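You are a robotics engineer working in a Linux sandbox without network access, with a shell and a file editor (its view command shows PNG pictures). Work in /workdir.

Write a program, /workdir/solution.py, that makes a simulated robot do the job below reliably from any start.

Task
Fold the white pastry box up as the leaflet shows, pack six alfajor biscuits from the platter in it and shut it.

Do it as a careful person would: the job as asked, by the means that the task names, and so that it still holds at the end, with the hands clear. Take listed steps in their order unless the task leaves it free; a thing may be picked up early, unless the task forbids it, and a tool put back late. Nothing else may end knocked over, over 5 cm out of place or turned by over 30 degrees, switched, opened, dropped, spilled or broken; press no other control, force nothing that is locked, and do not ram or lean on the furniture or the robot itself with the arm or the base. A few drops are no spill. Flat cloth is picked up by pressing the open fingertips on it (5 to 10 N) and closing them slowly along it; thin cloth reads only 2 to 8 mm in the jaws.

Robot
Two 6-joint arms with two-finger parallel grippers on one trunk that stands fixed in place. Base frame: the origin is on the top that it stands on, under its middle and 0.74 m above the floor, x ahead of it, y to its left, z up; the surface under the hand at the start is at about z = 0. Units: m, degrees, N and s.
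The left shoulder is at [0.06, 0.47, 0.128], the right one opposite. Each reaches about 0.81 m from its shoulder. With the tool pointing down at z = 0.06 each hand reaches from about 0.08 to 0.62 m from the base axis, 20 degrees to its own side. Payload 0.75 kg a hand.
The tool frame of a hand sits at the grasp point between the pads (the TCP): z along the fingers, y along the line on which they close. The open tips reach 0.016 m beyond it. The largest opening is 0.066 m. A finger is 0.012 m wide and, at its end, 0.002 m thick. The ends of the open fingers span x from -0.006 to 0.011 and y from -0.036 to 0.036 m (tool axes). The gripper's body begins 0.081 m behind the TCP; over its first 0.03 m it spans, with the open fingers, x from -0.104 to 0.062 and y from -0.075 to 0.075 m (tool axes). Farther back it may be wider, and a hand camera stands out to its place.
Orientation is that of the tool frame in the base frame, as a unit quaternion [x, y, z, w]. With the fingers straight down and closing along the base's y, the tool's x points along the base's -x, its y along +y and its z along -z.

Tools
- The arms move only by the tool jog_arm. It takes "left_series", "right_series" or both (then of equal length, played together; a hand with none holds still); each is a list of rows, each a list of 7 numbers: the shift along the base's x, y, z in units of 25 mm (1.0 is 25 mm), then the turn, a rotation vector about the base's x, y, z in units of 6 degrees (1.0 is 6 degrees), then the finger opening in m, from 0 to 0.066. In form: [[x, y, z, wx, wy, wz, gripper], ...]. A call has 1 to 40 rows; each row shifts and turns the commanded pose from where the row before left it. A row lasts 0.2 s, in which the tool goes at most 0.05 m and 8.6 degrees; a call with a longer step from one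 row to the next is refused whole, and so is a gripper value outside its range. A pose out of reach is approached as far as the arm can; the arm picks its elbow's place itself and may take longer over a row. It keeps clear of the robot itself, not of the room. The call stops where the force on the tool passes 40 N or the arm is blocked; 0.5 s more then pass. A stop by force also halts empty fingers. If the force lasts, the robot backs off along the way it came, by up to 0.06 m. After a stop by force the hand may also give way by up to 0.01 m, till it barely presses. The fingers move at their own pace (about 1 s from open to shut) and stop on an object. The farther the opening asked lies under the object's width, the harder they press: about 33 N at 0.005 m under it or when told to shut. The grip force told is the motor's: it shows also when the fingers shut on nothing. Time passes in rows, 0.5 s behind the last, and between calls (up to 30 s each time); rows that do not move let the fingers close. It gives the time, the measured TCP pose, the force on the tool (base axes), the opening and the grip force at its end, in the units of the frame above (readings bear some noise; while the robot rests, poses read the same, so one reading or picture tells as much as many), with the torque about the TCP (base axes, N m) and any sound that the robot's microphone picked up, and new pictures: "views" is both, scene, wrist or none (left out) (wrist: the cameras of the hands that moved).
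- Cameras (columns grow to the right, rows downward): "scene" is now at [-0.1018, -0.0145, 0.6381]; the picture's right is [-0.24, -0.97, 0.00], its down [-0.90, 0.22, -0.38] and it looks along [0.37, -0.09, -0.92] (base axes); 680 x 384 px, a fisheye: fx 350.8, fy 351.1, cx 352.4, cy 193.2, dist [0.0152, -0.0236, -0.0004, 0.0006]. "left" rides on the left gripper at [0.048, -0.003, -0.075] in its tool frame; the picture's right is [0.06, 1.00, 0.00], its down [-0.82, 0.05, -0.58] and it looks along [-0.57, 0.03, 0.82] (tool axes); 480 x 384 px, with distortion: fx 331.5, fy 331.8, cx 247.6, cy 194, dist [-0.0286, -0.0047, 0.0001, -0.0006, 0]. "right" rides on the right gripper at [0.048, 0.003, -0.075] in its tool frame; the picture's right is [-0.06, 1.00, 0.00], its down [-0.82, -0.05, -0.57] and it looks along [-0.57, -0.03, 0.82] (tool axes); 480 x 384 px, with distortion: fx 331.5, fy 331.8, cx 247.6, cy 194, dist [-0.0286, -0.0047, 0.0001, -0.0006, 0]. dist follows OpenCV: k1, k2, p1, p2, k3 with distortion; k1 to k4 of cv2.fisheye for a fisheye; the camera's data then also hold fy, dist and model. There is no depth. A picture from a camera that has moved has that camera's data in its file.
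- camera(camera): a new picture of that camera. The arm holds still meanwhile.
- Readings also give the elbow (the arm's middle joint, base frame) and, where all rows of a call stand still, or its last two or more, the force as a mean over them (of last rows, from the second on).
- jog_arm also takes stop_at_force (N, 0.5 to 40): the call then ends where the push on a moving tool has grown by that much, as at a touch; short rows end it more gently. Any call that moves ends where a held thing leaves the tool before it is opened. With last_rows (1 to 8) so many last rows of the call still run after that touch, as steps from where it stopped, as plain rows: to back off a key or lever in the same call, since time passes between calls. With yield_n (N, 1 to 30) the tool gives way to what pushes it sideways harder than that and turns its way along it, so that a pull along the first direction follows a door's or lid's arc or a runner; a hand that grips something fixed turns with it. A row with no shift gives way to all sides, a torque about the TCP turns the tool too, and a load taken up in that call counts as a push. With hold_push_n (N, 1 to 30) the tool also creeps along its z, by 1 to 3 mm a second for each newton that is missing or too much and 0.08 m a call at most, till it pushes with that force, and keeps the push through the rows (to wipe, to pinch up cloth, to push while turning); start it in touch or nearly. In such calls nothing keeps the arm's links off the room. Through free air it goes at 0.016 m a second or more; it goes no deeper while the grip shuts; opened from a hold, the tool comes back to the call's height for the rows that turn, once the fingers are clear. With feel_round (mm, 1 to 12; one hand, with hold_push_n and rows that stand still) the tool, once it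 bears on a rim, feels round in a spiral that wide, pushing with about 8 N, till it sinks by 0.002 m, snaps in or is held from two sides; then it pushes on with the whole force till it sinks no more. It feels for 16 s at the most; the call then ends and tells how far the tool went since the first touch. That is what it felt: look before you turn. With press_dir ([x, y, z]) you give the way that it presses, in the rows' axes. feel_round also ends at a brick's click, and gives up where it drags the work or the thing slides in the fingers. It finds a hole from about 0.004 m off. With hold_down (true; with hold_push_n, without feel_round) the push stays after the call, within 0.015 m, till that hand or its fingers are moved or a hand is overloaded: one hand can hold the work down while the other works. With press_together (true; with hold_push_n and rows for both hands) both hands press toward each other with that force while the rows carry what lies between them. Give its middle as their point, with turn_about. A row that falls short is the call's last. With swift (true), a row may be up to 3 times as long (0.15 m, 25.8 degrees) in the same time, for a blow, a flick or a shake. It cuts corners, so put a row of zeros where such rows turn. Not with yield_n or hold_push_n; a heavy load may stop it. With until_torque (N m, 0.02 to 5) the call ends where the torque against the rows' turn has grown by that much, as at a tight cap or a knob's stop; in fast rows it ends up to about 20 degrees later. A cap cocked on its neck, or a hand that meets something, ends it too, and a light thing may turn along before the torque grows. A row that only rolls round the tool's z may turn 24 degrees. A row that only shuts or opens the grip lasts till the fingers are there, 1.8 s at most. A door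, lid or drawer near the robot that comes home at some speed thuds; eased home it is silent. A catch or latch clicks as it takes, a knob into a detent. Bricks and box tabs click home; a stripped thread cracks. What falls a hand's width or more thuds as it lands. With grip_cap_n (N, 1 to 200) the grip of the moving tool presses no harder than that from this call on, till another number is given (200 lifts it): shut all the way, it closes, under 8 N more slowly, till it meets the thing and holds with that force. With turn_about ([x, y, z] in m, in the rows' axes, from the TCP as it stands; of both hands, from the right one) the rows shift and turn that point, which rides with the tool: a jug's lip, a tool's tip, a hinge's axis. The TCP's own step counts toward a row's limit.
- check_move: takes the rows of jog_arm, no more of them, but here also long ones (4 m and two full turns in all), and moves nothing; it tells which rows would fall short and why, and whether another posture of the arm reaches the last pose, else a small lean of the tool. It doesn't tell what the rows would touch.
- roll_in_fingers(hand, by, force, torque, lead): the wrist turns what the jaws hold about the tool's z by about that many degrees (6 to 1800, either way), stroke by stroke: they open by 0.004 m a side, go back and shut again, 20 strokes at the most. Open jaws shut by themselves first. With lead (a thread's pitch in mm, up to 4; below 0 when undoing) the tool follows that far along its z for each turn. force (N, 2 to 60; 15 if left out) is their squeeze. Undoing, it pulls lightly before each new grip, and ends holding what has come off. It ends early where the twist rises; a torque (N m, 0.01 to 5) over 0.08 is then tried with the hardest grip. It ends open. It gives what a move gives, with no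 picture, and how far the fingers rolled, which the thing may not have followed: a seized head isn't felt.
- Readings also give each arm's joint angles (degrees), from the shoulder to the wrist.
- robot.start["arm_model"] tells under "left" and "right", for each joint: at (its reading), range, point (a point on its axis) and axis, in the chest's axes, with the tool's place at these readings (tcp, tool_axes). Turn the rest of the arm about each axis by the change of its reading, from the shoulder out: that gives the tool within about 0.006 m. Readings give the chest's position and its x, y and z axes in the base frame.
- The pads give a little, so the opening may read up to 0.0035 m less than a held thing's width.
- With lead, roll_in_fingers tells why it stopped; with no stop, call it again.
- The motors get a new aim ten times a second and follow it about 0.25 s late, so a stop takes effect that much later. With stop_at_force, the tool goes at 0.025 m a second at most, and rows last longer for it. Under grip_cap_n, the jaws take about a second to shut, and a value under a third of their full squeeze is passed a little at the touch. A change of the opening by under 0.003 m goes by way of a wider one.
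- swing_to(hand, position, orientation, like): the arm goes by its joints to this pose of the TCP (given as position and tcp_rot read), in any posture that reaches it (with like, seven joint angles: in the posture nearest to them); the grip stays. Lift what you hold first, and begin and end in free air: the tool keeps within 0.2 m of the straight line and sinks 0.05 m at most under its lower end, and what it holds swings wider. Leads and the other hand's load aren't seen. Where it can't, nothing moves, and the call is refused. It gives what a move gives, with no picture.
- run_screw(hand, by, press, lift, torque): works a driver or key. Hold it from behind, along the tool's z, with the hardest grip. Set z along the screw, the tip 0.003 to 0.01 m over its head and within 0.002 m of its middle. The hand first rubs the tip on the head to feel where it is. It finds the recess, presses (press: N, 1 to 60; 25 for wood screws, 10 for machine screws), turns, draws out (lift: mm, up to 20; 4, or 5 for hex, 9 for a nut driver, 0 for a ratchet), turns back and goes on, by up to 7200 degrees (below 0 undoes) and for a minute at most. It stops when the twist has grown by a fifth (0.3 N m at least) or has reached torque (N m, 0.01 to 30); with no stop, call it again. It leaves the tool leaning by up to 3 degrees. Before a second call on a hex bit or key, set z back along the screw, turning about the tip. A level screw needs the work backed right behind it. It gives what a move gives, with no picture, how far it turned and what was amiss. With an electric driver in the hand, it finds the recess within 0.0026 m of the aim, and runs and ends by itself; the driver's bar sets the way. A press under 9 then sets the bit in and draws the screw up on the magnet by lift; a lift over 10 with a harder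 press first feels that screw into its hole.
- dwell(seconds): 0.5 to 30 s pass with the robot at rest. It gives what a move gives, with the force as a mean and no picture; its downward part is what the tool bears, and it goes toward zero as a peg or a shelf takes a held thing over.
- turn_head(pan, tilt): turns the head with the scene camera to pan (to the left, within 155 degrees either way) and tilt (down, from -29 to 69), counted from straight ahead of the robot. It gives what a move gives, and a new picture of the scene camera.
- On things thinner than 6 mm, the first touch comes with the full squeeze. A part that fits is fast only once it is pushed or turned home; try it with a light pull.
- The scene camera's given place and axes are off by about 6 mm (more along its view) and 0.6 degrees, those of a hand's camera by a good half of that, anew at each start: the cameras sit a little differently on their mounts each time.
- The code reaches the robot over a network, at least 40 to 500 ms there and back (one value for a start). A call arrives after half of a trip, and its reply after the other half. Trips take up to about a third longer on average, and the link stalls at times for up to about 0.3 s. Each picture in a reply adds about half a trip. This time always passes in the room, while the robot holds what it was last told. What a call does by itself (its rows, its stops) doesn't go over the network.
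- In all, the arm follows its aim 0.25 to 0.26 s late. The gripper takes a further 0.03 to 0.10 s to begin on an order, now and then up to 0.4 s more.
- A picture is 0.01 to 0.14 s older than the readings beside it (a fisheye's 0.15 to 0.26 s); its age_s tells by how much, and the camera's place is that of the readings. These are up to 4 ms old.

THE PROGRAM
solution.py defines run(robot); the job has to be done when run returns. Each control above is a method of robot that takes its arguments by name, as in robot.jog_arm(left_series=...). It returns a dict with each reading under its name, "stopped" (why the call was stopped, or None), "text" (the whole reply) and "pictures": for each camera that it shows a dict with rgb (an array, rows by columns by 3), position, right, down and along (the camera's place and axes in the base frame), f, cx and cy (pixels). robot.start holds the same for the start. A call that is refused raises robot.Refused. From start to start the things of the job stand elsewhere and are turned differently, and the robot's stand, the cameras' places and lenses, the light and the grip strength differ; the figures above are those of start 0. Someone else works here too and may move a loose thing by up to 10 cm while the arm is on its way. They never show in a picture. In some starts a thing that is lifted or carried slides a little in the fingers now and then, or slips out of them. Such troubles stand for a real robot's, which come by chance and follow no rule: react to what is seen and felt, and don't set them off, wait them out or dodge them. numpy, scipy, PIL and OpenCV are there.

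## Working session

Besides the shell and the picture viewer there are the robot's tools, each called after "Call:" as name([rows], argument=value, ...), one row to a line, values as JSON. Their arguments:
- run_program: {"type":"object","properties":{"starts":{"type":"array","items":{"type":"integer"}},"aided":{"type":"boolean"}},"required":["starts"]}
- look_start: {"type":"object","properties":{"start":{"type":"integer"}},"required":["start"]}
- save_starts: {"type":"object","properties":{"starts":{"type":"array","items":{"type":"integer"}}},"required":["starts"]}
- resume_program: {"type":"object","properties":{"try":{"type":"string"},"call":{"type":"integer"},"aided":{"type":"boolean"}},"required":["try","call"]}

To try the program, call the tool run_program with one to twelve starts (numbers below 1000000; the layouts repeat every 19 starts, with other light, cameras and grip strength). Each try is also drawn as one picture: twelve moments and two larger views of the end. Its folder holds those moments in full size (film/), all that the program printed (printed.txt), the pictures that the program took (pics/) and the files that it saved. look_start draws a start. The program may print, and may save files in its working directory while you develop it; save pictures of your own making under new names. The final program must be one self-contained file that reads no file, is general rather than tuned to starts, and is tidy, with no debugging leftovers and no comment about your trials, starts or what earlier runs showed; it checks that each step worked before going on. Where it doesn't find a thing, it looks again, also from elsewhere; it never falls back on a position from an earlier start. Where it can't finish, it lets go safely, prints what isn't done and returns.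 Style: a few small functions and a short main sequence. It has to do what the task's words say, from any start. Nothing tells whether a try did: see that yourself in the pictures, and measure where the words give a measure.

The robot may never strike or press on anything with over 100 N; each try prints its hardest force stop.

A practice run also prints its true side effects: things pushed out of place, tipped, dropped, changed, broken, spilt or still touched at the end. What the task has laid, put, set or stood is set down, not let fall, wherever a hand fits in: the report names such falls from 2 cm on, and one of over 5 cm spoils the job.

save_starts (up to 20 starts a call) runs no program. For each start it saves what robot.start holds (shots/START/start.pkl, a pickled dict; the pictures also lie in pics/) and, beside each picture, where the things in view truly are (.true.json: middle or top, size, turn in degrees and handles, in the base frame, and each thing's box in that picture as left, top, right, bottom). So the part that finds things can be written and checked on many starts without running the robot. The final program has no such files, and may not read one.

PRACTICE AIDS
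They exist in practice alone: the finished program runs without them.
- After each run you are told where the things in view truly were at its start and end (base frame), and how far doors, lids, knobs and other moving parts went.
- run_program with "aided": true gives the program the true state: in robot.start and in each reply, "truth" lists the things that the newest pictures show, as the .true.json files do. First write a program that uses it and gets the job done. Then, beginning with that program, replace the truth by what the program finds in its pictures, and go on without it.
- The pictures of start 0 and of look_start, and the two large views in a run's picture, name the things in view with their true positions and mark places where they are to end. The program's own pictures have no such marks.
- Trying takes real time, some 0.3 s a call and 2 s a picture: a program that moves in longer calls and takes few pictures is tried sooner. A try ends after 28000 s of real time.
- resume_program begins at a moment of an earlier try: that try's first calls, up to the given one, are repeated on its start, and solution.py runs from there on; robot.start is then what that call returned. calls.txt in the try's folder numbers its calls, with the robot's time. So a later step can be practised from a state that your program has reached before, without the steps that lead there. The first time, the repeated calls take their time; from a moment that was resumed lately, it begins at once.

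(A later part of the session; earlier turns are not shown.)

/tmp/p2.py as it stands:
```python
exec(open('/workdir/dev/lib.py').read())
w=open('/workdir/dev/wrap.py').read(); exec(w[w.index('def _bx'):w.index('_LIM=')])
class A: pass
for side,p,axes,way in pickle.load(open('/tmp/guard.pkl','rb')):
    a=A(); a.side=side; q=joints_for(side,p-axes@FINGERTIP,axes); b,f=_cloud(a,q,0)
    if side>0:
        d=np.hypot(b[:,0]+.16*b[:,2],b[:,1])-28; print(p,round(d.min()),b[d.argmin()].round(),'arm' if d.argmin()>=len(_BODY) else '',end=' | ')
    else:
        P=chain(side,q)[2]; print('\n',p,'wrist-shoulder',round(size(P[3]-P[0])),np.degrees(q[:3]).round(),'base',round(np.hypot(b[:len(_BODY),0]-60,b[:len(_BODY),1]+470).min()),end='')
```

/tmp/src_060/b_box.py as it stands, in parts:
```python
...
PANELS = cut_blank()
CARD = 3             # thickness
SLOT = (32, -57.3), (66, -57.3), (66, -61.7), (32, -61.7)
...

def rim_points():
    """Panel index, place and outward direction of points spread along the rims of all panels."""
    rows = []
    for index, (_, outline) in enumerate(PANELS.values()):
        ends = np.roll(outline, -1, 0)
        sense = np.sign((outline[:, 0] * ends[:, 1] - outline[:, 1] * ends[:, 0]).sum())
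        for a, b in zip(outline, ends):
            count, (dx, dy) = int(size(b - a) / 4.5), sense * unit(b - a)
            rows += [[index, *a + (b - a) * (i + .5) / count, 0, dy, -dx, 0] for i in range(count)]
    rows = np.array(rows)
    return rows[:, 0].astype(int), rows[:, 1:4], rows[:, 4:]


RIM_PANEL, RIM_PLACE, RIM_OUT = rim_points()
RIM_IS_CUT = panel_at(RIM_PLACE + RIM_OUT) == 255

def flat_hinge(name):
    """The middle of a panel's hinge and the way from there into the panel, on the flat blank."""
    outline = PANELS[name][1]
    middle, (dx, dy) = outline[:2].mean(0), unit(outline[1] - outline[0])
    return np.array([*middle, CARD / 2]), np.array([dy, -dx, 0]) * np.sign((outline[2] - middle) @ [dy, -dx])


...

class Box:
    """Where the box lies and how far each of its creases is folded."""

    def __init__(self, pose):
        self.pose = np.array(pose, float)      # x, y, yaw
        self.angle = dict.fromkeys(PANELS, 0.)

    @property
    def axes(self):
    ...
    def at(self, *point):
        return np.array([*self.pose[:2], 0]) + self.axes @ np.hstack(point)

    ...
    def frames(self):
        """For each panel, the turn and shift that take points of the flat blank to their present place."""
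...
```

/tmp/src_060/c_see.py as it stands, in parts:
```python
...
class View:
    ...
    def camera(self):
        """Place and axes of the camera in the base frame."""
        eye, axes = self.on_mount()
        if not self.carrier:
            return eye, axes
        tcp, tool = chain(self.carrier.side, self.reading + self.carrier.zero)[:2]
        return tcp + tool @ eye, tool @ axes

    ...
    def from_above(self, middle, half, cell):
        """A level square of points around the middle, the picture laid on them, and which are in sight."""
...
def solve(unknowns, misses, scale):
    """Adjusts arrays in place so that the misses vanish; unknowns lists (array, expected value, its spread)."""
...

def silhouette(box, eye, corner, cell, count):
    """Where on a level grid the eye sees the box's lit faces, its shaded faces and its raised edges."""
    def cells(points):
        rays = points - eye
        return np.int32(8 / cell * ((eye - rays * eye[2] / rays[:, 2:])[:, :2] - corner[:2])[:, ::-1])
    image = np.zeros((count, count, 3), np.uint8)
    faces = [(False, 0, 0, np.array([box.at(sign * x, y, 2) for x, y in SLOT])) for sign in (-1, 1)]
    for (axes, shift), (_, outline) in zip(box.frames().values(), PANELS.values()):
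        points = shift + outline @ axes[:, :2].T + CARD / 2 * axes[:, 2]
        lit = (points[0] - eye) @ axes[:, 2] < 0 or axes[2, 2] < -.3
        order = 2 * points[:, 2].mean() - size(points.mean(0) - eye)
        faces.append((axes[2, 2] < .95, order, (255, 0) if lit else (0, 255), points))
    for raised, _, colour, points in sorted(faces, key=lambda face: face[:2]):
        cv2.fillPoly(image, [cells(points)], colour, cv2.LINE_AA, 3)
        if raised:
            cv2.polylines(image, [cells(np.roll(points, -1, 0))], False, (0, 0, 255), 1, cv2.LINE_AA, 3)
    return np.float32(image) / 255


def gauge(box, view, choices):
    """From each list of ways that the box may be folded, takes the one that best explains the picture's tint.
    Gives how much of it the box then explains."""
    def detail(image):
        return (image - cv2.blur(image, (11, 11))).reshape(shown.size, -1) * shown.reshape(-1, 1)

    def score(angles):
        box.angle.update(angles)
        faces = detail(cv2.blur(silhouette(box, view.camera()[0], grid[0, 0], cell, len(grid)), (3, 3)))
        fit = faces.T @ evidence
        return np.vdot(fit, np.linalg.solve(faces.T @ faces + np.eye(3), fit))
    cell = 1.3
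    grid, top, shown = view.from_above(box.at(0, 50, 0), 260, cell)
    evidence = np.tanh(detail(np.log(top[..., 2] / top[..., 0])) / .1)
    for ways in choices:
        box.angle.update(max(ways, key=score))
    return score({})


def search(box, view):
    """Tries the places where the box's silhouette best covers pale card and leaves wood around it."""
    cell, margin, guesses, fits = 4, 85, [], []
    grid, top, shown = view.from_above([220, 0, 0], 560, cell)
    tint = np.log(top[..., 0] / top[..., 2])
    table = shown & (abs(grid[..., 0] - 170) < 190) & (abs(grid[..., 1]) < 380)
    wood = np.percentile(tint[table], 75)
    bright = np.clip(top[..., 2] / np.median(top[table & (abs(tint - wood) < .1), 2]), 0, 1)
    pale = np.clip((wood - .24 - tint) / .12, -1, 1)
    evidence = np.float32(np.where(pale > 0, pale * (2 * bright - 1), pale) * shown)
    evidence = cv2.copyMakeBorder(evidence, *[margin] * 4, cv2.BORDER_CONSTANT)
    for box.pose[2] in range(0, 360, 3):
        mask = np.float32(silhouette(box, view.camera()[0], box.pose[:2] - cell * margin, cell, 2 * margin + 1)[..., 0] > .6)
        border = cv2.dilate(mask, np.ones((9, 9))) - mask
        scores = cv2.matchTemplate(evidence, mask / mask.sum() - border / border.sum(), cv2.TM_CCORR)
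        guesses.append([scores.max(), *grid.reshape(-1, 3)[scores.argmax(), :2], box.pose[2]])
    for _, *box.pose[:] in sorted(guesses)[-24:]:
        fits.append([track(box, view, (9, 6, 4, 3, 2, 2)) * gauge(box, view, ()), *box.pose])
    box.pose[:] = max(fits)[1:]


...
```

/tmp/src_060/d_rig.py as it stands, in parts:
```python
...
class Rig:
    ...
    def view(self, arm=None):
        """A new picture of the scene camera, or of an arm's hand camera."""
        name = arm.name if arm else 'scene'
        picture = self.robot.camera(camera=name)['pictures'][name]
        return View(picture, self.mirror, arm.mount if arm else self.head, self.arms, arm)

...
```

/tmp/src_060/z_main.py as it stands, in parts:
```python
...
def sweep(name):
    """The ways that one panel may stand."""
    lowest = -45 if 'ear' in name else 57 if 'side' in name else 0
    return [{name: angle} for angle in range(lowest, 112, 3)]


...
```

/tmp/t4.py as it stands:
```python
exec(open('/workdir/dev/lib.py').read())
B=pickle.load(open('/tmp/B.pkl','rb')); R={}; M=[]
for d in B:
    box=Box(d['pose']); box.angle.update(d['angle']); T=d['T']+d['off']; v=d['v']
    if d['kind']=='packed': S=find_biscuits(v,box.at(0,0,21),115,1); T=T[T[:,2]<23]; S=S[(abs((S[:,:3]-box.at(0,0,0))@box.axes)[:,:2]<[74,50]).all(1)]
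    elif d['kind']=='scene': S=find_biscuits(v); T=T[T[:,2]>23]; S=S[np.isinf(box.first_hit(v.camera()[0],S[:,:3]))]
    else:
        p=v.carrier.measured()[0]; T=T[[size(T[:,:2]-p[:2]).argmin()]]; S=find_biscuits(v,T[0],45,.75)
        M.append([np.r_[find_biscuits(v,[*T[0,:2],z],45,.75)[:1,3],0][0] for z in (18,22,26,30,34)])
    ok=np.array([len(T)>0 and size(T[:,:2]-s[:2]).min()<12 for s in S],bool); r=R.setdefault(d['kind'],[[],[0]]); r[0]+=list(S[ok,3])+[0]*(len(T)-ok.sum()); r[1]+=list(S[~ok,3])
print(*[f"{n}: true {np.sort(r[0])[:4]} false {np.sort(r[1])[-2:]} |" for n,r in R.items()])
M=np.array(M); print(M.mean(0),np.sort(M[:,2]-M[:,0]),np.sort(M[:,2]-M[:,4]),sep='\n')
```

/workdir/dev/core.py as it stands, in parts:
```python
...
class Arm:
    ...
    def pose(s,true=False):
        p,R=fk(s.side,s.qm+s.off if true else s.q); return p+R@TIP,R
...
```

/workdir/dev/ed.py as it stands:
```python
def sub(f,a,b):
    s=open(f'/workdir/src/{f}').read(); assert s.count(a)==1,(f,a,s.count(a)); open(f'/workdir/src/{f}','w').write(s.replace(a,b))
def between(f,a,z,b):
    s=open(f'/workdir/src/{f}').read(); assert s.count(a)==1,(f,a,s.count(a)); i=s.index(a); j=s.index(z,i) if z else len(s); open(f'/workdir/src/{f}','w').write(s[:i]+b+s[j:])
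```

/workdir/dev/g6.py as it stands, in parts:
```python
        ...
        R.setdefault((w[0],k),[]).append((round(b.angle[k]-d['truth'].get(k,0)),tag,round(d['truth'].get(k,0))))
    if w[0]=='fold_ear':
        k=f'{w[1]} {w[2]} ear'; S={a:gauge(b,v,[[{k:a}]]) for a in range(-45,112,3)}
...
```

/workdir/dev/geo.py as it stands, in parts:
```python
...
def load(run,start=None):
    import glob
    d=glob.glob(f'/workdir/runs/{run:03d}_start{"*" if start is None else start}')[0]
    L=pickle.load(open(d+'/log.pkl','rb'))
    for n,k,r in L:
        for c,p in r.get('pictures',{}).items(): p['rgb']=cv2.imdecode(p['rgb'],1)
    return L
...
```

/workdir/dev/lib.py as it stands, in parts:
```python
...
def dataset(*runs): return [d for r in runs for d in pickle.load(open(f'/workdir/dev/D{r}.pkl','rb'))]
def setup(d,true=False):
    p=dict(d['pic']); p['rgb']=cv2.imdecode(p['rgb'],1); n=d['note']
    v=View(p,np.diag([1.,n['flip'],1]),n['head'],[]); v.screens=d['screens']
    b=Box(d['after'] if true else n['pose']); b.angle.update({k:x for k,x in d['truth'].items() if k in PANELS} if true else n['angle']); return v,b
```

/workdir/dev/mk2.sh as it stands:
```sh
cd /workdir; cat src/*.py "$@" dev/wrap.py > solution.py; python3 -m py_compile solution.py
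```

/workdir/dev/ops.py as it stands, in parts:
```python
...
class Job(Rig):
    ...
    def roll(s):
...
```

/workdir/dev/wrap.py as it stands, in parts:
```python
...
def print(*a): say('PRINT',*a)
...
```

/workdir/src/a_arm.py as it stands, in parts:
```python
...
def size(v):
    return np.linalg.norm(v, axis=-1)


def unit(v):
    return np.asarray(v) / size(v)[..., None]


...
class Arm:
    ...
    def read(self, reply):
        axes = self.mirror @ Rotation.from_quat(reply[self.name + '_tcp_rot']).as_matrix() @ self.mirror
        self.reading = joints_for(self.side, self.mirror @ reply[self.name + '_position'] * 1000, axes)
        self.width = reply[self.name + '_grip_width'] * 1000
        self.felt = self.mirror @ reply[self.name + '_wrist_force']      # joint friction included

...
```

```bash
cd /workdir; cat > /tmp/e2.py <<'EOF'
exec(open('dev/ed.py').read())
between('c_see.py','def silhouette(','def gauge(','''def silhouette(box, eye, corner, cell, count):
    """Where on a level grid the eye sees the box's lit faces, its shaded faces and the cuts of raised panels."""
    def cells(points):
        rays = points - eye
        return np.int32(8 / cell * ((eye - rays * eye[2] / rays[:, 2:])[:, :2] - corner[:2])[:, ::-1])
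    image, faces = np.zeros((count, count, 3), np.uint8), []
    for sign in (-1, 1):
        faces.append((False, 0, 0, cells(np.array([box.at(sign * x, y, 2) for x, y in SLOT])), None))
    for name, (axes, shift) in box.frames().items():
        points = shift + PANELS[name][1] @ axes[:, :2].T + CARD / 2 * axes[:, 2]
        lit = (points[0] - eye) @ axes[:, 2] < 0 or axes[2, 2] < -.3
        order = 2 * points[:, 2].mean() - size(points.mean(0) - eye)
        cuts = np.flatnonzero((OUTWARD[name] @ axes.T * unit(eye - points)).sum(1)[1:] > FACING) + 1
        faces.append((axes[2, 2] < .95, order, (255, 0) if lit else (0, 255), cells(points), cuts))
    for raised, _, colour, corners, cuts in sorted(faces, key=lambda face: face[:2]):
        cv2.fillPoly(image, [corners], colour, cv2.LINE_AA, 3)
        if raised:
            lines = np.stack([corners, np.roll(corners, -1, 0)], 1)[cuts]
            cv2.polylines(image, list(lines), False, (0, 0, 255), 1, cv2.LINE_AA, 3)
    return np.float32(image) / 255


''')
between('b_box.py','def rim_points(','RIM_PANEL, RIM_PLACE','''def outward(outline):
    """The outward direction of each stretch of an outline."""
    dx, dy = (np.roll(outline, -1, 0) - outline).T
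    return unit(np.column_stack([dy, -dx, 0 * dx])) * np.sign(outline[:, 0] @ dy - outline[:, 1] @ dx)


def rim_points():
    """Panel index, place and outward direction of points spread along the rims of all panels."""
    rows = []
    for index, (_, outline) in enumerate(PANELS.values()):
        for a, b, out in zip(outline, np.roll(outline, -1, 0), outward(outline)):
            count = int(size(b - a) / 4.5)
            rows += [[index, *a + (b - a) * (i + .5) / count, 0, *out] for i in range(count)]
    rows = np.array(rows)
    return rows[:, 0].astype(int), rows[:, 1:4], rows[:, 4:]


OUTWARD = {name: outward(outline) for name, (_, outline) in PANELS.items()}
''')
between('b_box.py','def flat_hinge(','class Box','''# The middle of each panel's hinge and the way from there into the panel, on the flat blank.
HINGES = {name: (np.array([*outline[:2].mean(0), CARD / 2]), -OUTWARD[name][0])
          for name, (_, outline) in PANELS.items()}


''')
sub('c_see.py',"POLE = ","FACING = 0\nPOLE = ")
EOF
python3 - <<'EOF'
exec(open('/workdir/dev/lib.py').read()); pickle.dump((HINGES,RIM_PANEL,RIM_PLACE,RIM_OUT),open('/tmp/old.pkl','wb'))
EOF
python3 /tmp/e2.py
python3 - <<'EOF'
exec(open('/workdir/dev/lib.py').read()); H,a,b,c=pickle.load(open('/tmp/old.pkl','rb'))
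print(max(abs(np.array(H[k])-np.array(HINGES[k])).max() for k in H),abs(a-RIM_PANEL).max(),abs(b-RIM_PLACE).max(),abs(c-RIM_OUT).max())
EOF
cat > dev/g7.py <<'EOF'
"ear margins for variants of the gauge"
exec(open('/workdir/dev/lib.py').read()); exec(open('/workdir/src/z_main.py').read())
MIXES={'tint':[[-1,0,1]],'g3':[[-1,.3,1]],'two':[[-1,0,1],[0,.5,0]],'g6':[[-1,.6,1]]}
R={}; A=np.arange(-45,112,6)+1
for run in map(int,sys.argv[1:]):
  for d in dataset(run):
    w=d['act'].split()
    if not w or w[0]!='fold_ear': continue
    k=f'{w[1]} {w[2]} ear'
    if d['truth'].get(k,0)<75: print('unfolded',run,d['s'],d['i'],k,d['truth'].get(k,0)); continue
    v,b=setup(d); b.pose[:]=d['after']; b.angle[w[1]+' side']=d['truth'][w[1]+' side']; cell=1.3
    grid,top,shown=v.from_above(b.at(0,0,0),200,cell); eye=v.camera()[0]
    detail=lambda im:(im-cv2.blur(im,(11,11))).reshape(shown.size,-1)*shown.reshape(-1,1)
    E={m:np.float32(np.tanh(detail(np.log(top)@np.array(x,np.float32).T)/.1)) for m,x in MIXES.items()}
    for FACING in (0,.15,.3):
        S={m:[] for m in E}
        for a in A:
            b.angle[k]=a; f=detail(cv2.blur(silhouette(b,eye,grid[0,0],cell,len(grid)),(3,3))); G=f.T@f+np.eye(3)
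            for m,e in E.items(): fit=f.T@e; S[m].append(np.vdot(fit,np.linalg.solve(G,fit)))
        for m,s in S.items(): s=np.array(s); R.setdefault((k,m,FACING),[]).append(((s[A>=70].max()-s[A<70].max()),(s[A>=70].max()-s[A<20].max()),s.max(),f"{d['s']}:{d['i']}"))
for k,r in sorted(R.items()):
    r.sort(); print(*k,len(r),'score',round(np.median([x[2] for x in r])),'med',round(r[len(r)//2][0]),'low',*[f'{e:.0f}@{t}' for e,_,_,t in r[:4]],'vs unfolded',*np.round(sorted(x[1] for x in r)[:2]))
EOF
export OMP_NUM_THREADS=1 OPENBLAS_NUM_THREADS=1; time timeout 560 python3 dev/g7.py 56 60 > /tmp/o1; grep -v "^far" /tmp/o1
```

```text
0.0 0 0.0 0.0
real	9m20.023s
user	8m55.983s
sys	0m20.593s
```

```bash
cd /workdir; export OMP_NUM_THREADS=1 OPENBLAS_NUM_THREADS=1; timeout 200 python3 - <<'EOF'
exec(open('/workdir/dev/lib.py').read()); exec(open('/workdir/src/z_main.py').read())
t=time.time(); D=[d for d in dataset(60) if d['act'].startswith('fold_ear')]; print(len(D),time.time()-t)
d=D[0]; t=time.time(); v,b=setup(d); print('setup',time.time()-t); b.pose[:]=d['after']
t=time.time(); grid,top,shown=v.from_above(b.at(0,0,0),200,1.3); print('above',time.time()-t,top.dtype,shown.dtype); eye=v.camera()[0]
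t=time.time(); s=silhouette(b,eye,grid[0,0],1.3,len(grid)); print('sil',time.time()-t,s.dtype)
t=time.time(); im=cv2.blur(s,(3,3)); f=(im-cv2.blur(im,(11,11))).reshape(shown.size,-1)*shown.reshape(-1,1); print('detail',time.time()-t,f.dtype)
t=time.time(); G=f.T@f; print('G',time.time()-t)
t=time.time(); G=f.T@f[:,:1].copy(); print('G',time.time()-t)
t=time.time(); gauge(b,v,[sweep('far back ear')]); print('gauge',time.time()-t)
EOF
uptime; ps aux --sort=-%cpu | head -4 | cut -c1-150
```

```text
52 0.1760258674621582
setup 0.010228395462036133
above 0.0321805477142334 float32 bool
sil 0.002187013626098633 float32
detail 0.001447916030883789 float32
G 0.0007145404815673828
G 0.00014257431030273438
gauge 0.3324623107910156
 10:30:02 up 15:40,  0 users,  load average: 0.85, 1.23, 2.03
USER       PID %CPU %MEM    VSZ   RSS TTY      STAT START   TIME COMMAND
root     10963  0.5  0.0      0     0 ?        I    06:44   1:12 [kdamond.0]
root         1  0.2  0.3  67308 14548 ?        S<Ll Dec23   2:39 /process_api --firecracker-init --addr 0.0.0.0:2024 --max-ws-buffer-size 32768 --bloc
```

```bash
cd /workdir; export OMP_NUM_THREADS=1 OPENBLAS_NUM_THREADS=1; (echo "import faulthandler; faulthandler.dump_traceback_later(40,exit=True)"; sed 's/^    v,b=setup(d);/    print(d["s"],d["i"],end=";",flush=True); v,b=setup(d);/' dev/g7.py) > /tmp/g7.py; python3 /tmp/g7.py 56 2>&1 | tail -12 | cut -c1-600
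```

```text
0 125;0 135;0 144;0 153;Timeout (0:00:40)!
Thread 0x00007fc37eb27780 (most recent call first):
  File "/tmp/g7.py", line 20 in <module>
```

```bash
cd /workdir; export OMP_NUM_THREADS=1 OPENBLAS_NUM_THREADS=1; sed -i 's/(im-cv2.blur(im,(11,11)))/(im-cv2.blur(im,(11,11)).reshape(im.shape))/' dev/g7.py; time timeout 560 python3 dev/g7.py 53 56 60 > /tmp/o1; grep "unfolded [0-9]* [0-9]* [0-9]* \|^near" /tmp/o1; grep "^far" /tmp/o1 | grep " 0.15 "
```

```text
unfolded 53 16 165 far front ear -14.9
unfolded 53 16 231 near front ear -9.8
unfolded 53 17 135 far back ear -33.9
unfolded 53 17 140 far back ear -33.9
unfolded 53 17 148 far back ear -33.9
unfolded 53 17 153 far back ear -33.9
unfolded 53 17 158 far back ear -33.9
near back ear g3 0 36 score 2030 med 69 low 17@22:132 20@23:153 43@37:136 44@4:182 vs unfolded 59.0 72.0
near back ear g3 0.15 36 score 2026 med 68 low 16@22:132 20@23:153 43@37:136 43@4:182 vs unfolded 59.0 72.0
near back ear g3 0.3 36 score 2025 med 68 low 16@22:132 20@23:153 43@37:136 43@4:182 vs unfolded 59.0 72.0
near back ear g6 0 36 score 2359 med 92 low 23@22:132 31@23:153 53@16:154 57@37:136 vs unfolded 53.0 82.0
near back ear g6 0.15 36 score 2347 med 90 low 22@22:132 31@23:153 52@16:154 56@37:136 vs unfolded 52.0 82.0
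near back ear g6 0.3 36 score 2347 med 90 low 22@22:132 31@23:153 52@16:154 56@37:136 vs unfolded 52.0 82.0
near back ear tint 0 36 score 1551 med 41 low 6@23:153 14@22:132 26@12:166 27@37:136 vs unfolded 36.0 44.0
near back ear tint 0.15 36 score 1550 med 40 low 6@23:153 14@22:132 26@12:166 27@32:149 vs unfolded 37.0 45.0
near back ear tint 0.3 36 score 1550 med 40 low 6@23:153 14@22:132 26@12:166 27@32:149 vs unfolded 37.0 45.0
near back ear two 0 36 score 1922 med 67 low 15@22:132 20@23:153 37@37:136 37@4:182 vs unfolded 57.0 67.0
near back ear two 0.15 36 score 1916 med 65 low 14@22:132 20@23:153 37@37:136 37@4:182 vs unfolded 57.0 68.0
near back ear two 0.3 36 score 1916 med 65 low 14@22:132 20@23:153 37@37:136 37@4:182 vs unfolded 57.0 68.0
near front ear g3 0 29 score 2242 med 109 low 16@23:182 24@11:151 42@0:153 43@21:154 vs unfolded 24.0 24.0
near front ear g3 0.15 29 score 2241 med 110 low 16@23:182 23@11:151 42@0:153 44@21:154 vs unfolded 23.0 23.0
near front ear g3 0.3 29 score 2241 med 110 low 16@23:182 23@11:151 42@0:153 44@21:154 vs unfolded 23.0 23.0
near front ear g6 0 29 score 2675 med 144 low 17@23:182 51@0:153 65@22:150 74@37:155 vs unfolded 29.0 65.0
near front ear g6 0.15 29 score 2665 med 143 low 17@23:182 51@0:153 66@22:150 73@37:155 vs unfolded 29.0 65.0
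near front ear g6 0.3 29 score 2665 med 143 low 17@23:182 51@0:153 66@22:150 73@37:155 vs unfolded 29.0 65.0
near front ear tint 0 29 score 1659 med 68 low -42@6:162 -29@11:151 0@9:169 17@23:182 vs unfolded -42.0 -29.0
near front ear tint 0.15 29 score 1653 med 67 low -41@6:162 -29@11:151 2@9:169 17@23:182 vs unfolded -41.0 -29.0
near front ear tint 0.3 29 score 1653 med 67 low -41@6:162 -29@11:151 2@9:169 17@23:182 vs unfolded -41.0 -29.0
near front ear two 0 29 score 2179 med 97 low 2@21:154 13@23:182 29@0:153 46@27:149 vs unfolded 2.0 16.0
near front ear two 0.15 29 score 2173 med 95 low 3@21:154 13@23:182 29@0:153 45@27:149 vs unfolded 3.0 15.0
near front ear two 0.3 29 score 2173 med 95 low 3@21:154 13@23:182 29@0:153 45@27:149 vs unfolded 3.0 15.0
far back ear g3 0.15 30 score 2006 med 229 low 62@37:126 65@22:122 78@18:149 83@13:134 vs unfolded 65.0 78.0
far back ear g6 0.15 30 score 2415 med 250 low 57@18:149 64@22:122 73@37:126 94@13:134 vs unfolded 57.0 64.0
far back ear tint 0.15 30 score 1523 med 185 low 47@37:126 65@22:122 67@13:134 76@13:127 vs unfolded 65.0 67.0
far back ear two 0.15 30 score 1909 med 218 low 55@22:122 63@37:126 87@13:134 93@12:155 vs unfolded 55.0 87.0
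far front ear g3 0.15 29 score 2005 med 154 low 53@13:146 81@4:191 97@22:141 106@5:143 vs unfolded 59.0 97.0
far front ear g6 0.15 29 score 2386 med 164 low 32@13:146 81@4:191 87@5:143 100@8:137 vs unfolded 44.0 100.0
far front ear tint 0.15 29 score 1597 med 148 low 66@13:146 76@4:191 84@22:141 91@12:175 vs unfolded 68.0 84.0
far front ear two 0.15 29 score 1984 med 153 low 60@13:146 79@4:191 95@22:141 98@0:144 vs unfolded 63.0 95.0
real	0m47.496s
user	0m46.715s
sys	0m0.486s
```

```bash
cd /workdir; export OMP_NUM_THREADS=1 OPENBLAS_NUM_THREADS=1; python3 - <<'EOF'
exec(open('dev/ed.py').read())
sub('c_see.py',"FACING = 0\n","")
sub('c_see.py',"(OUTWARD[name] @ axes.T * unit(eye - points)).sum(1)[1:] > FACING","(OUTWARD[name] @ axes.T * (eye - points)).sum(1)[1:] > 0")
sub('c_see.py',"detail(np.log(top[..., 2] / top[..., 0]))","detail(np.log(top) @ PALE)")
sub('c_see.py',"POLE = ","PALE = np.float32([-1, .6, 1])      # of the logarithms of red, green and blue: high on card, low on wood\nPOLE = ")
EOF
echo "import os; PALE=np.float32(eval(os.environ['MIX']))" > dev/p2.py
sed -i "s/^    if w\[0\]=='fold_ear':/    if 0:/" dev/g6.py
A="fold_side fold_ear square fold_front press_front fold_wing fold_flap raise_back shut_lid press_lid"
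(ACT="$A" PATCH=dev/p2.py MIX="[-1,0,1]" timeout 560 python3 dev/g6.py 53 56 60 > /tmp/o1 &  ACT="$A" PATCH=dev/p2.py MIX="[-1,.6,1]" timeout 560 python3 dev/g6.py 53 56 60 > /tmp/o2; wait); paste -d'\n' /tmp/o1 /tmp/o2 | cut -c1-170
```

```text
fold_ear far back ear 35 med 1 low -2@12:155 -1@0:125 -1@13:134 -1@1:118 high 4@17:148 4@17:153 4@17:158
fold_ear far back ear 35 med 2 low 0@14:112 0@16:144 0@20:118 0@32:128 high 4@17:148 4@17:153 4@17:158
fold_ear far front ear 30 med 2 low -2@8:137 -1@25:137 -1@9:160 0@0:144 high 4@35:151 5@13:154 6@16:165
fold_ear far front ear 30 med 1 low -2@8:137 -1@25:137 -1@34:136 -1@9:160 high 3@37:146 4@35:151 6@16:165
fold_ear far side 65 med 3 low -1@14:112 1@11:120 1@26:149 1@34:136 high 6@23:172 8@9:160 9@22:141
fold_ear far side 65 med 4 low -1@14:112 1@11:120 1@6:134 2@10:134 high 8@37:146 8@9:160 9@22:141
fold_ear near back ear 36 med 1 low -53@32:179 -50@32:159 -47@32:149 -2@13:137 high 4@10:123 4@4:182 5@0:135
fold_ear near back ear 36 med 2 low 0@14:122 0@18:159 0@20:128 0@23:163 high 5@0:135 5@22:132 6@26:159
fold_ear near front ear 30 med 3 low -2@16:231 0@23:182 1@12:185 1@35:160 high 5@6:162 6@21:154 7@22:150
fold_ear near front ear 30 med 2 low -2@16:231 0@18:177 0@23:182 0@26:178 high 5@11:151 5@15:161 5@6:162
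fold_ear near side 66 med 0 low -10@10:143 -9@8:146 -4@21:135 -3@18:159 high 2@0:153 2@23:182 2@26:178
fold_ear near side 66 med 0 low -4@21:135 -4@26:159 -3@13:144 -3@18:159 high 1@9:150 2@0:153 2@23:182
fold_flap flap 35 med 2 low -5@4:309 -5@8:248 -4@16:347 -4@21:294 high 12@25:241 13@21:276 17@13:293
fold_flap flap 35 med 3 low -4@16:347 -4@26:292 -2@0:251 -2@25:258 high 10@21:276 11@13:263 20@13:293
fold_front front wall 36 med 0 low -1@1:258 -1@1:288 0@0:181 0@10:171 high 1@1:195 1@1:227 1@1:318
fold_front front wall 36 med 0 low -1@1:258 -1@1:288 0@0:181 0@10:171 high 1@1:195 1@1:227 1@1:318
fold_front inner wall 36 med -3 low -34@1:258 -34@1:288 -10@13:192 -10@27:202 high 0@25:178 0@8:174 3@1:318
fold_front inner wall 36 med -3 low -34@1:258 -34@1:288 -10@13:192 -10@27:202 high 0@25:178 0@8:174 3@1:318
fold_front wall top 36 med 3 low -1@1:174 0@16:275 0@1:258 0@1:288 high 10@27:177 10@27:202 11@1:318
fold_front wall top 36 med 3 low -1@1:174 0@16:275 0@1:258 0@1:288 high 10@27:177 10@27:202 11@1:318
fold_side far back ear 46 med 0 low -9@32:95 -5@24:90 -2@25:85 -2@9:91 high 3@20:85 3@23:91 3@27:85
fold_side far back ear 46 med 0 low -10@24:90 -9@32:95 -2@25:85 -2@9:91 high 3@20:85 3@23:91 3@27:85
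fold_side far front ear 46 med 0 low -9@32:95 -5@24:90 -2@25:85 -2@9:91 high 3@20:85 3@23:91 3@27:85
fold_side far front ear 46 med 0 low -10@24:90 -9@32:95 -2@25:85 -2@9:91 high 3@20:85 3@23:91 3@27:85
fold_side far side 46 med 0 low -4@21:91 -4@22:79 -3@20:85 -3@23:91 high 5@32:95 5@37:93 6@13:94
fold_side far side 46 med 0 low -4@21:91 -4@22:79 -3@20:85 -3@23:91 high 5@37:93 6@13:94 6@18:93
fold_side near back ear 46 med 0 low -8@23:132 -4@20:108 -2@4:163 -1@22:112 high 5@0:152 5@25:108 6@0:164
fold_side near back ear 46 med 0 low -8@23:132 -4@20:108 -4@27:109 -2@15:123 high 3@8:108 5@0:152 6@0:164
fold_side near front ear 46 med 0 low -8@23:132 -4@20:108 -2@4:163 -1@22:112 high 5@0:152 5@25:108 6@0:164
fold_side near front ear 46 med 0 low -8@23:132 -4@20:108 -4@27:109 -2@15:123 high 3@8:108 5@0:152 6@0:164
fold_side near side 46 med -1 low -3@0:115 -3@0:164 -3@17:114 -3@21:116 high 8@9:114 9@0:112 9@23:114
fold_side near side 46 med 0 low -3@0:115 -3@17:114 -3@5:114 -2@0:140 high 8@9:114 9@0:112 9@23:114
fold_wing far wing 32 med 2 low -3@11:210 -3@34:207 -2@12:242 -2@16:304 high 7@13:215 7@18:233 9@37:215
fold_wing far wing 32 med 2 low -3@34:207 -2@12:242 -2@20:205 -1@27:257 high 6@37:215 7@13:215 7@18:233
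fold_wing near wing 27 med 0 low -3@21:244 -3@25:218 -2@10:218 -2@9:259 high 3@26:269 3@34:225 4@11:227
fold_wing near wing 27 med 0 low -3@21:244 -2@10:218 -2@9:259 -1@13:262 high 2@6:257 3@26:269 3@34:225
press_front front wall 31 med 0 low 0@0:188 0@10:178 0@11:186 0@12:220 high 1@15:196 1@34:182 1@7:192
press_front front wall 31 med 0 low 0@0:188 0@10:178 0@11:186 0@12:220 high 1@15:196 1@34:182 1@7:192
press_front inner wall 31 med 0 low -9@13:199 -9@13:206 -9@27:184 -9@27:209 high 4@4:241 4@7:192 5@34:182
press_front inner wall 31 med 0 low -9@13:199 -9@13:206 -9@27:184 -9@27:209 high 4@4:241 4@7:192 5@34:182
press_front wall top 31 med -1 low -5@34:182 -4@4:241 -4@7:192 -3@12:220 high 10@13:213 10@27:184 10@27:209
press_front wall top 31 med -1 low -5@34:182 -4@4:241 -4@7:192 -3@12:220 high 10@13:213 10@27:184 10@27:209
press_lid back wall 16 med -2 low -7@6:412 -7@7:395 -6@22:358 -4@21:430 high 1@37:407 2@0:388 2@34:366
press_lid back wall 16 med -2 low -7@6:412 -7@7:395 -6@22:358 -4@21:430 high 1@37:407 2@0:388 2@34:366
press_lid lid 16 med -2 low -11@22:358 -5@24:360 -4@37:407 -2@17:360 high 1@0:388 4@7:395 8@6:412
press_lid lid 16 med -2 low -32@24:360 -8@22:358 -5@27:419 -4@37:407 high 1@34:366 7@7:395 8@6:412
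raise_back back wall 31 med 0 low -6@12:312 -5@35:317 -5@37:309 -3@26:319 high 5@18:339 6@9:325 7@0:278
raise_back back wall 31 med 0 low -6@12:312 -5@37:309 -5@7:280 -3@10:267 high 4@4:404 6@9:325 26@18:339
raise_back flap 31 med 3 low -18@4:421 -4@26:319 -2@27:326 -1@20:289 high 8@13:292 9@4:404 10@0:278
raise_back flap 31 med 2 low -20@18:339 -4@26:319 -2@35:317 -1@20:289 high 12@4:404 25@0:278 48@4:334
raise_back lid 31 med 0 low -11@0:278 -8@4:360 -7@4:378 -6@17:277 high 5@26:319 5@35:317 5@37:309
raise_back lid 31 med 0 low -8@4:360 -8@4:404 -7@0:278 -7@4:378 high 5@37:309 5@7:280 8@18:339
shut_lid back wall 50 med -2 low -7@6:402 -7@7:385 -6@22:352 -5@12:370 high 8@0:380 8@4:502 38@10:452
shut_lid back wall 50 med -2 low -7@6:402 -7@7:385 -6@22:352 -5@12:370 high 38@11:352 38@11:406 38@11:419
shut_lid lid 50 med 0 low -10@10:408 -10@22:352 -5@11:379 -5@11:406 high 5@12:370 8@6:402 34@10:452
shut_lid lid 50 med 0 low -10@22:352 -5@10:452 -4@5:377 -4@5:390 high 28@11:352 28@11:406 28@11:419
square_sides far side 32 med 4 low 1@12:192 2@14:149 2@20:154 2@25:155 high 6@34:154 7@22:157 7@37:162
square_sides far side 32 med 5 low 2@20:154 2@25:155 2@4:207 3@10:150 high 7@24:159 7@37:162 8@13:171
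square_sides near side 32 med 0 low -3@13:171 -3@18:184 -2@6:169 -2@6:176 high 2@5:159 2@7:164 3@4:207
square_sides near side 32 med 0 low -3@15:168 -3@18:184 -2@6:176 -1@14:149 high 2@26:185 2@7:164 3@4:207
```

```bash
cd /workdir; export OMP_NUM_THREADS=1 OPENBLAS_NUM_THREADS=1; A="fold_ear fold_flap raise_back shut_lid press_lid"
(ACT="$A" PATCH=dev/p2.py MIX="[-1,.3,1]" timeout 560 python3 dev/g6.py 53 56 60 > /tmp/o3 &  ACT="$A" PATCH=dev/p2.py MIX="[-1,.18,1]" timeout 560 python3 dev/g6.py 53 56 60 > /tmp/o4; wait); paste -d'\n' /tmp/o3 /tmp/o4 | grep -v "ear far" | cut -c1-170; grep -h "" /dev/null; python3 - <<'EOF'
exec(open('/workdir/dev/lib.py').read())
for d in dataset(53,56,60):
    if (d['s'],d['i']) in [(11,352),(10,452),(24,360),(18,339),(4,334),(0,278),(22,358)]: print(d['run'],d['s'],d['i'],d['act'],{k:round(d['truth'].get(k,0)) for k in('back wall','lid','flap')})
EOF
```

```text
fold_ear near back ear 36 med 2 low -1@13:144 -1@37:136 0@14:122 0@15:143 high 4@4:182 5@0:135 6@26:159
fold_ear near back ear 36 med 2 low -1@13:144 -1@37:136 0@14:122 0@15:143 high 4@34:126 4@4:182 5@0:135
fold_ear near front ear 30 med 2 low -2@16:231 0@18:177 0@23:182 0@26:178 high 5@11:151 5@15:161 5@6:162
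fold_ear near front ear 30 med 3 low -2@16:231 0@18:177 0@23:182 0@26:178 high 5@11:151 5@15:161 5@6:162
fold_ear near side 66 med 0 low -10@10:143 -9@8:146 -4@21:135 -4@26:159 high 1@9:150 2@0:153 2@23:182
fold_ear near side 66 med 0 low -10@10:143 -9@8:146 -4@21:135 -4@26:159 high 1@9:150 2@0:153 2@23:182
fold_flap flap 35 med 3 low -5@4:309 -5@8:248 -4@16:347 -4@26:292 high 10@21:276 11@13:263 17@13:293
fold_flap flap 35 med 2 low -5@4:309 -5@8:248 -4@16:347 -4@26:292 high 10@21:276 11@13:263 17@13:293
press_lid back wall 16 med -2 low -7@6:412 -7@7:395 -6@22:358 -4@21:430 high 1@37:407 2@0:388 2@34:366
press_lid back wall 16 med -2 low -7@6:412 -7@7:395 -6@22:358 -4@21:430 high 1@37:407 2@0:388 2@34:366
press_lid lid 16 med -2 low -32@24:360 -8@22:358 -4@37:407 -2@17:360 high 1@0:388 4@7:395 8@6:412
press_lid lid 16 med -2 low -29@24:360 -11@22:358 -4@37:407 -2@17:360 high 1@0:388 4@7:395 8@6:412
raise_back back wall 31 med 0 low -6@12:312 -5@37:309 -3@10:267 -3@21:321 high 5@18:318 5@18:339 6@9:325
raise_back back wall 31 med 0 low -6@12:312 -5@37:309 -3@26:319 -2@11:276 high 5@18:339 6@9:325 7@0:278
raise_back flap 31 med 3 low -18@4:421 -4@26:319 -3@21:321 -2@35:317 high 8@13:292 9@4:404 25@0:278
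raise_back flap 31 med 3 low -18@4:421 -4@26:319 -2@35:317 -1@20:289 high 8@13:292 9@4:404 10@0:278
raise_back lid 31 med 0 low -8@4:360 -7@0:278 -7@4:378 -6@17:277 high 5@26:319 5@35:317 5@37:309
raise_back lid 31 med 0 low -11@0:278 -8@4:360 -7@4:378 -6@17:277 high 5@26:319 5@35:317 5@37:309
shut_lid back wall 50 med -2 low -7@6:402 -7@7:385 -6@22:352 -5@12:370 high 30@11:458 38@11:352 38@11:406
shut_lid back wall 50 med -2 low -7@6:402 -7@7:385 -6@22:352 -5@12:370 high 8@4:502 10@10:452 38@11:352
shut_lid lid 50 med 0 low -10@10:408 -10@22:352 -5@10:452 -4@10:421 high 8@6:402 28@11:352 28@11:406
shut_lid lid 50 med 0 low -10@10:408 -10@22:352 -5@10:452 -5@11:379 high 5@12:370 8@6:402 28@11:352
53 18 339 raise_back 1 {'back wall': 7, 'lid': -2, 'flap': 80}
53 4 334 raise_back 0 {'back wall': 6, 'lid': 6, 'flap': 54}
56 0 278 raise_back 0 {'back wall': 35, 'lid': 9, 'flap': 50}
56 10 452 shut_lid 0 {'back wall': 52, 'lid': 53, 'flap': -5}
56 11 352 shut_lid 0 {'back wall': 52, 'lid': 50, 'flap': 44}
60 22 358 press_lid 0 {'back wall': 88, 'lid': 95, 'flap': 83}
60 24 360 press_lid 0 {'back wall': 88, 'lid': 95, 'flap': 85}
```

```bash
cd /workdir; export OMP_NUM_THREADS=1 OPENBLAS_NUM_THREADS=1; python3 - <<'EOF'
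exec(open('dev/ed.py').read())
sub('c_see.py',"PALE = np.float32([-1, .6, 1])      # of the logarithms of red, green and blue: high on card, low on wood\n","")
between('c_see.py','def gauge(','def search(','''def gauge(box, view, choices):
    """From each list of ways that the box may be folded, takes the one that best explains the picture.
    Gives how much of its tint the box then explains."""
    def detail(image):
        return (image - cv2.blur(image, (11, 11))).reshape(shown.size, -1) * shown.reshape(-1, 1)

    def score(angles, evidence):
        box.angle.update(angles)
        faces = detail(cv2.blur(silhouette(box, view.camera()[0], grid[0, 0], cell, len(grid)), (3, 3)))
        fit = faces.T @ evidence
        return np.vdot(fit, np.linalg.solve(faces.T @ faces + np.eye(3), fit))
    cell = 1.3
    grid, top, shown = view.from_above(box.at(0, 50, 0), 260, cell)
    tint, tint_and_light = (np.tanh(detail(np.log(top) @ np.float32([-1, green, 1])) / .1) for green in (0, .6))
    for ways in choices:
        shaded = {'lid', 'flap'} & set(ways[0])      # light tells card from card, but the lid's shadow misleads
        box.angle.update(max(ways, key=lambda way: score(way, tint if shaded else tint_and_light)))
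    return score({}, tint)


''')
sub('z_main.py',"-45 if 'ear' in name else 57 if 'side' in name else 0","{'ear': -45, 'side': 57}.get(name.split()[-1], 0)")
EOF
A="fold_side fold_ear square fold_front press_front fold_wing fold_flap raise_back shut_lid press_lid"
(ACT="$A" timeout 560 python3 dev/g6.py 53 56 60 > /tmp/o3 & timeout 560 python3 dev/t4.py > /tmp/o4; wait); cut -c1-150 /tmp/o3 | grep "fold_ear near\|lid\|square"; tail -5 /tmp/o4 | cut -c1-300
```

```text
fold_ear near back ear 36 med 2 low 0@14:122 0@18:159 0@20:128 0@23:163 high 5@0:135 5@22:132 6@26:159
fold_ear near front ear 30 med 2 low -2@16:231 0@18:177 0@23:182 0@26:178 high 5@11:151 5@15:161 5@6:162
fold_ear near side 66 med 0 low -4@21:135 -4@26:159 -3@13:144 -3@18:159 high 1@9:150 2@0:153 2@23:182
press_lid back wall 16 med -2 low -7@6:412 -7@7:395 -6@22:358 -4@21:430 high 1@37:407 2@0:388 2@34:366
press_lid lid 16 med -2 low -11@22:358 -5@24:360 -4@37:407 -2@17:360 high 1@0:388 4@7:395 8@6:412
raise_back lid 31 med 0 low -11@0:278 -8@4:360 -7@4:378 -6@17:277 high 5@26:319 5@35:317 5@37:309
shut_lid back wall 50 med -2 low -7@6:402 -7@7:385 -6@22:352 -5@12:370 high 8@0:380 8@4:502 38@10:452
shut_lid lid 50 med 0 low -10@10:408 -10@22:352 -5@11:379 -5@11:406 high 5@12:370 8@6:402 34@10:452
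square_sides far side 32 med 5 low 2@20:154 2@25:155 2@4:207 3@10:150 high 7@24:159 7@37:162 8@13:171
square_sides near side 32 med 0 low -3@15:168 -3@18:184 -2@6:176 -1@14:149 high 2@26:185 2@7:164 3@4:207
0:0.92 1:0.87 10:0.85 1007:0.85 1008:0.45 1009:0.91 1010:0.89 1011:0.96 1012:0.81 1013:0.67 1014:0.86 1015:0.89 1016:0.62 1017:0.92 BAD[ 5. 20.  0.] 1018:0.74 1019:0.83 1020:0.40 1021:0.53 1022:0.87 1023:0.57 1024:0.75 1025:0.95 1026:0.59 11:0.54 12:0.83 13:0.94 14:0.54 15:0.76 16:0.95 BAD[-0. 18.  
```

```bash
cd /workdir; cat dev/t4.py; cat /tmp/o4 | cut -c280-700; ls /tmp/src_060
```

```text
exec(open('/workdir/dev/lib.py').read())
import json
C=[]
for d in sorted(glob.glob('/workdir/shots/*')):
    s=pickle.load(open(d+'/start.pkl','rb')); rig=Rig(None,s); v=View(s['pictures']['scene'],I,np.zeros(6),rig.arms); C.append((d[15:],v))
for d in sorted(glob.glob('/workdir/runs/05[36]_start*')):
    run,s=int(d[14:17]),int(d.split('start')[1]); L=geo.load(run,s); rig=Rig(None,L[3][2] if 'left_position' in L[3][2] else L[2][2]); C.append((f'{s}r{run}',View(L[3][2]['pictures']['scene'],I,np.zeros(6),rig.arms)))
TR=[(.152,-.103,86),(.249,-.073,-173),(.185,-.05,99),(.153,-.173,161),(.165,-.12,79),(.212,-.137,97),(.26,-.06,117),(.213,-.088,65),(.231,-.151,-145),(.181,-.048,80),(.191,-.166,180),(.253,-.105,147),(.25,-.077,174),(.158,.119,-115),(.176,-.175,174),(.237,-.077,-177),(.237,-.117,83),(.284,-.103,66),(.145,.112,-91)]
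if __name__=='__main__':
  out=[]; t=time.time()
  for n,v in C:
    T=np.array(TR[int(n.split('r')[0])%19])*[1000,1000,1]; b=Box([200,0,0]); search(b,v); e0=b.pose-T; sh=track(b,v); e=b.pose-T; e[2]=wrap(e[2])
    out.append(f'{n}:{sh:.2f}'+('' if size(e[:2])<16 and abs(e[2])<2 else f' BAD{e.round()}'))
  print(' '.join(out),(time.time()-t)/len(C))
16:0.95 BAD[-0. 18.  1.] 17:0.97 18:0.73 2:0.81 3:0.50 4:0.85 5:0.80 6:0.96 7:0.93 8:0.84 9:0.86 0r53:0.91 1r53:0.88 12r53:0.73 13r53:0.93 14r53:0.56 16r53:0.97 BAD[ 8. 16.  0.] 17r53:0.96 18r53:0.72 3r53:0.53 4r53:0.89 5r53:0.72 8r53:0.86 0r56:0.93 1r56:0.89 10r56:0.82 11r56:0.43 13r56:0.92 15r56:0.85 17r56:0.96 2r56:0.72 5r56:0.73 6r56:0.97 7r56:0.95 9r56:0.96 2.7054234459286643
a_arm.py
b_box.py
c_see.py
d_rig.py
e_prep.py
f_fold.py
g_lid.py
h_pack.py
z_main.py
```

```bash
cd /workdir; export OMP_NUM_THREADS=1 OPENBLAS_NUM_THREADS=1; bash dev/mk2.sh; timeout 500 python3 dev/fake2.py 0 2>&1 | tail -5 | cut -c1-200
```

```text
   ear near front: F pole 29@173, hands 14@174
   front: hands 18@197
   wing far: F near back ear 0@222, hands 10@244
   wing near: F far back ear 0@250, hands 10@272
   flap: F far back ear 8@285, F near back ear 8@285
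```

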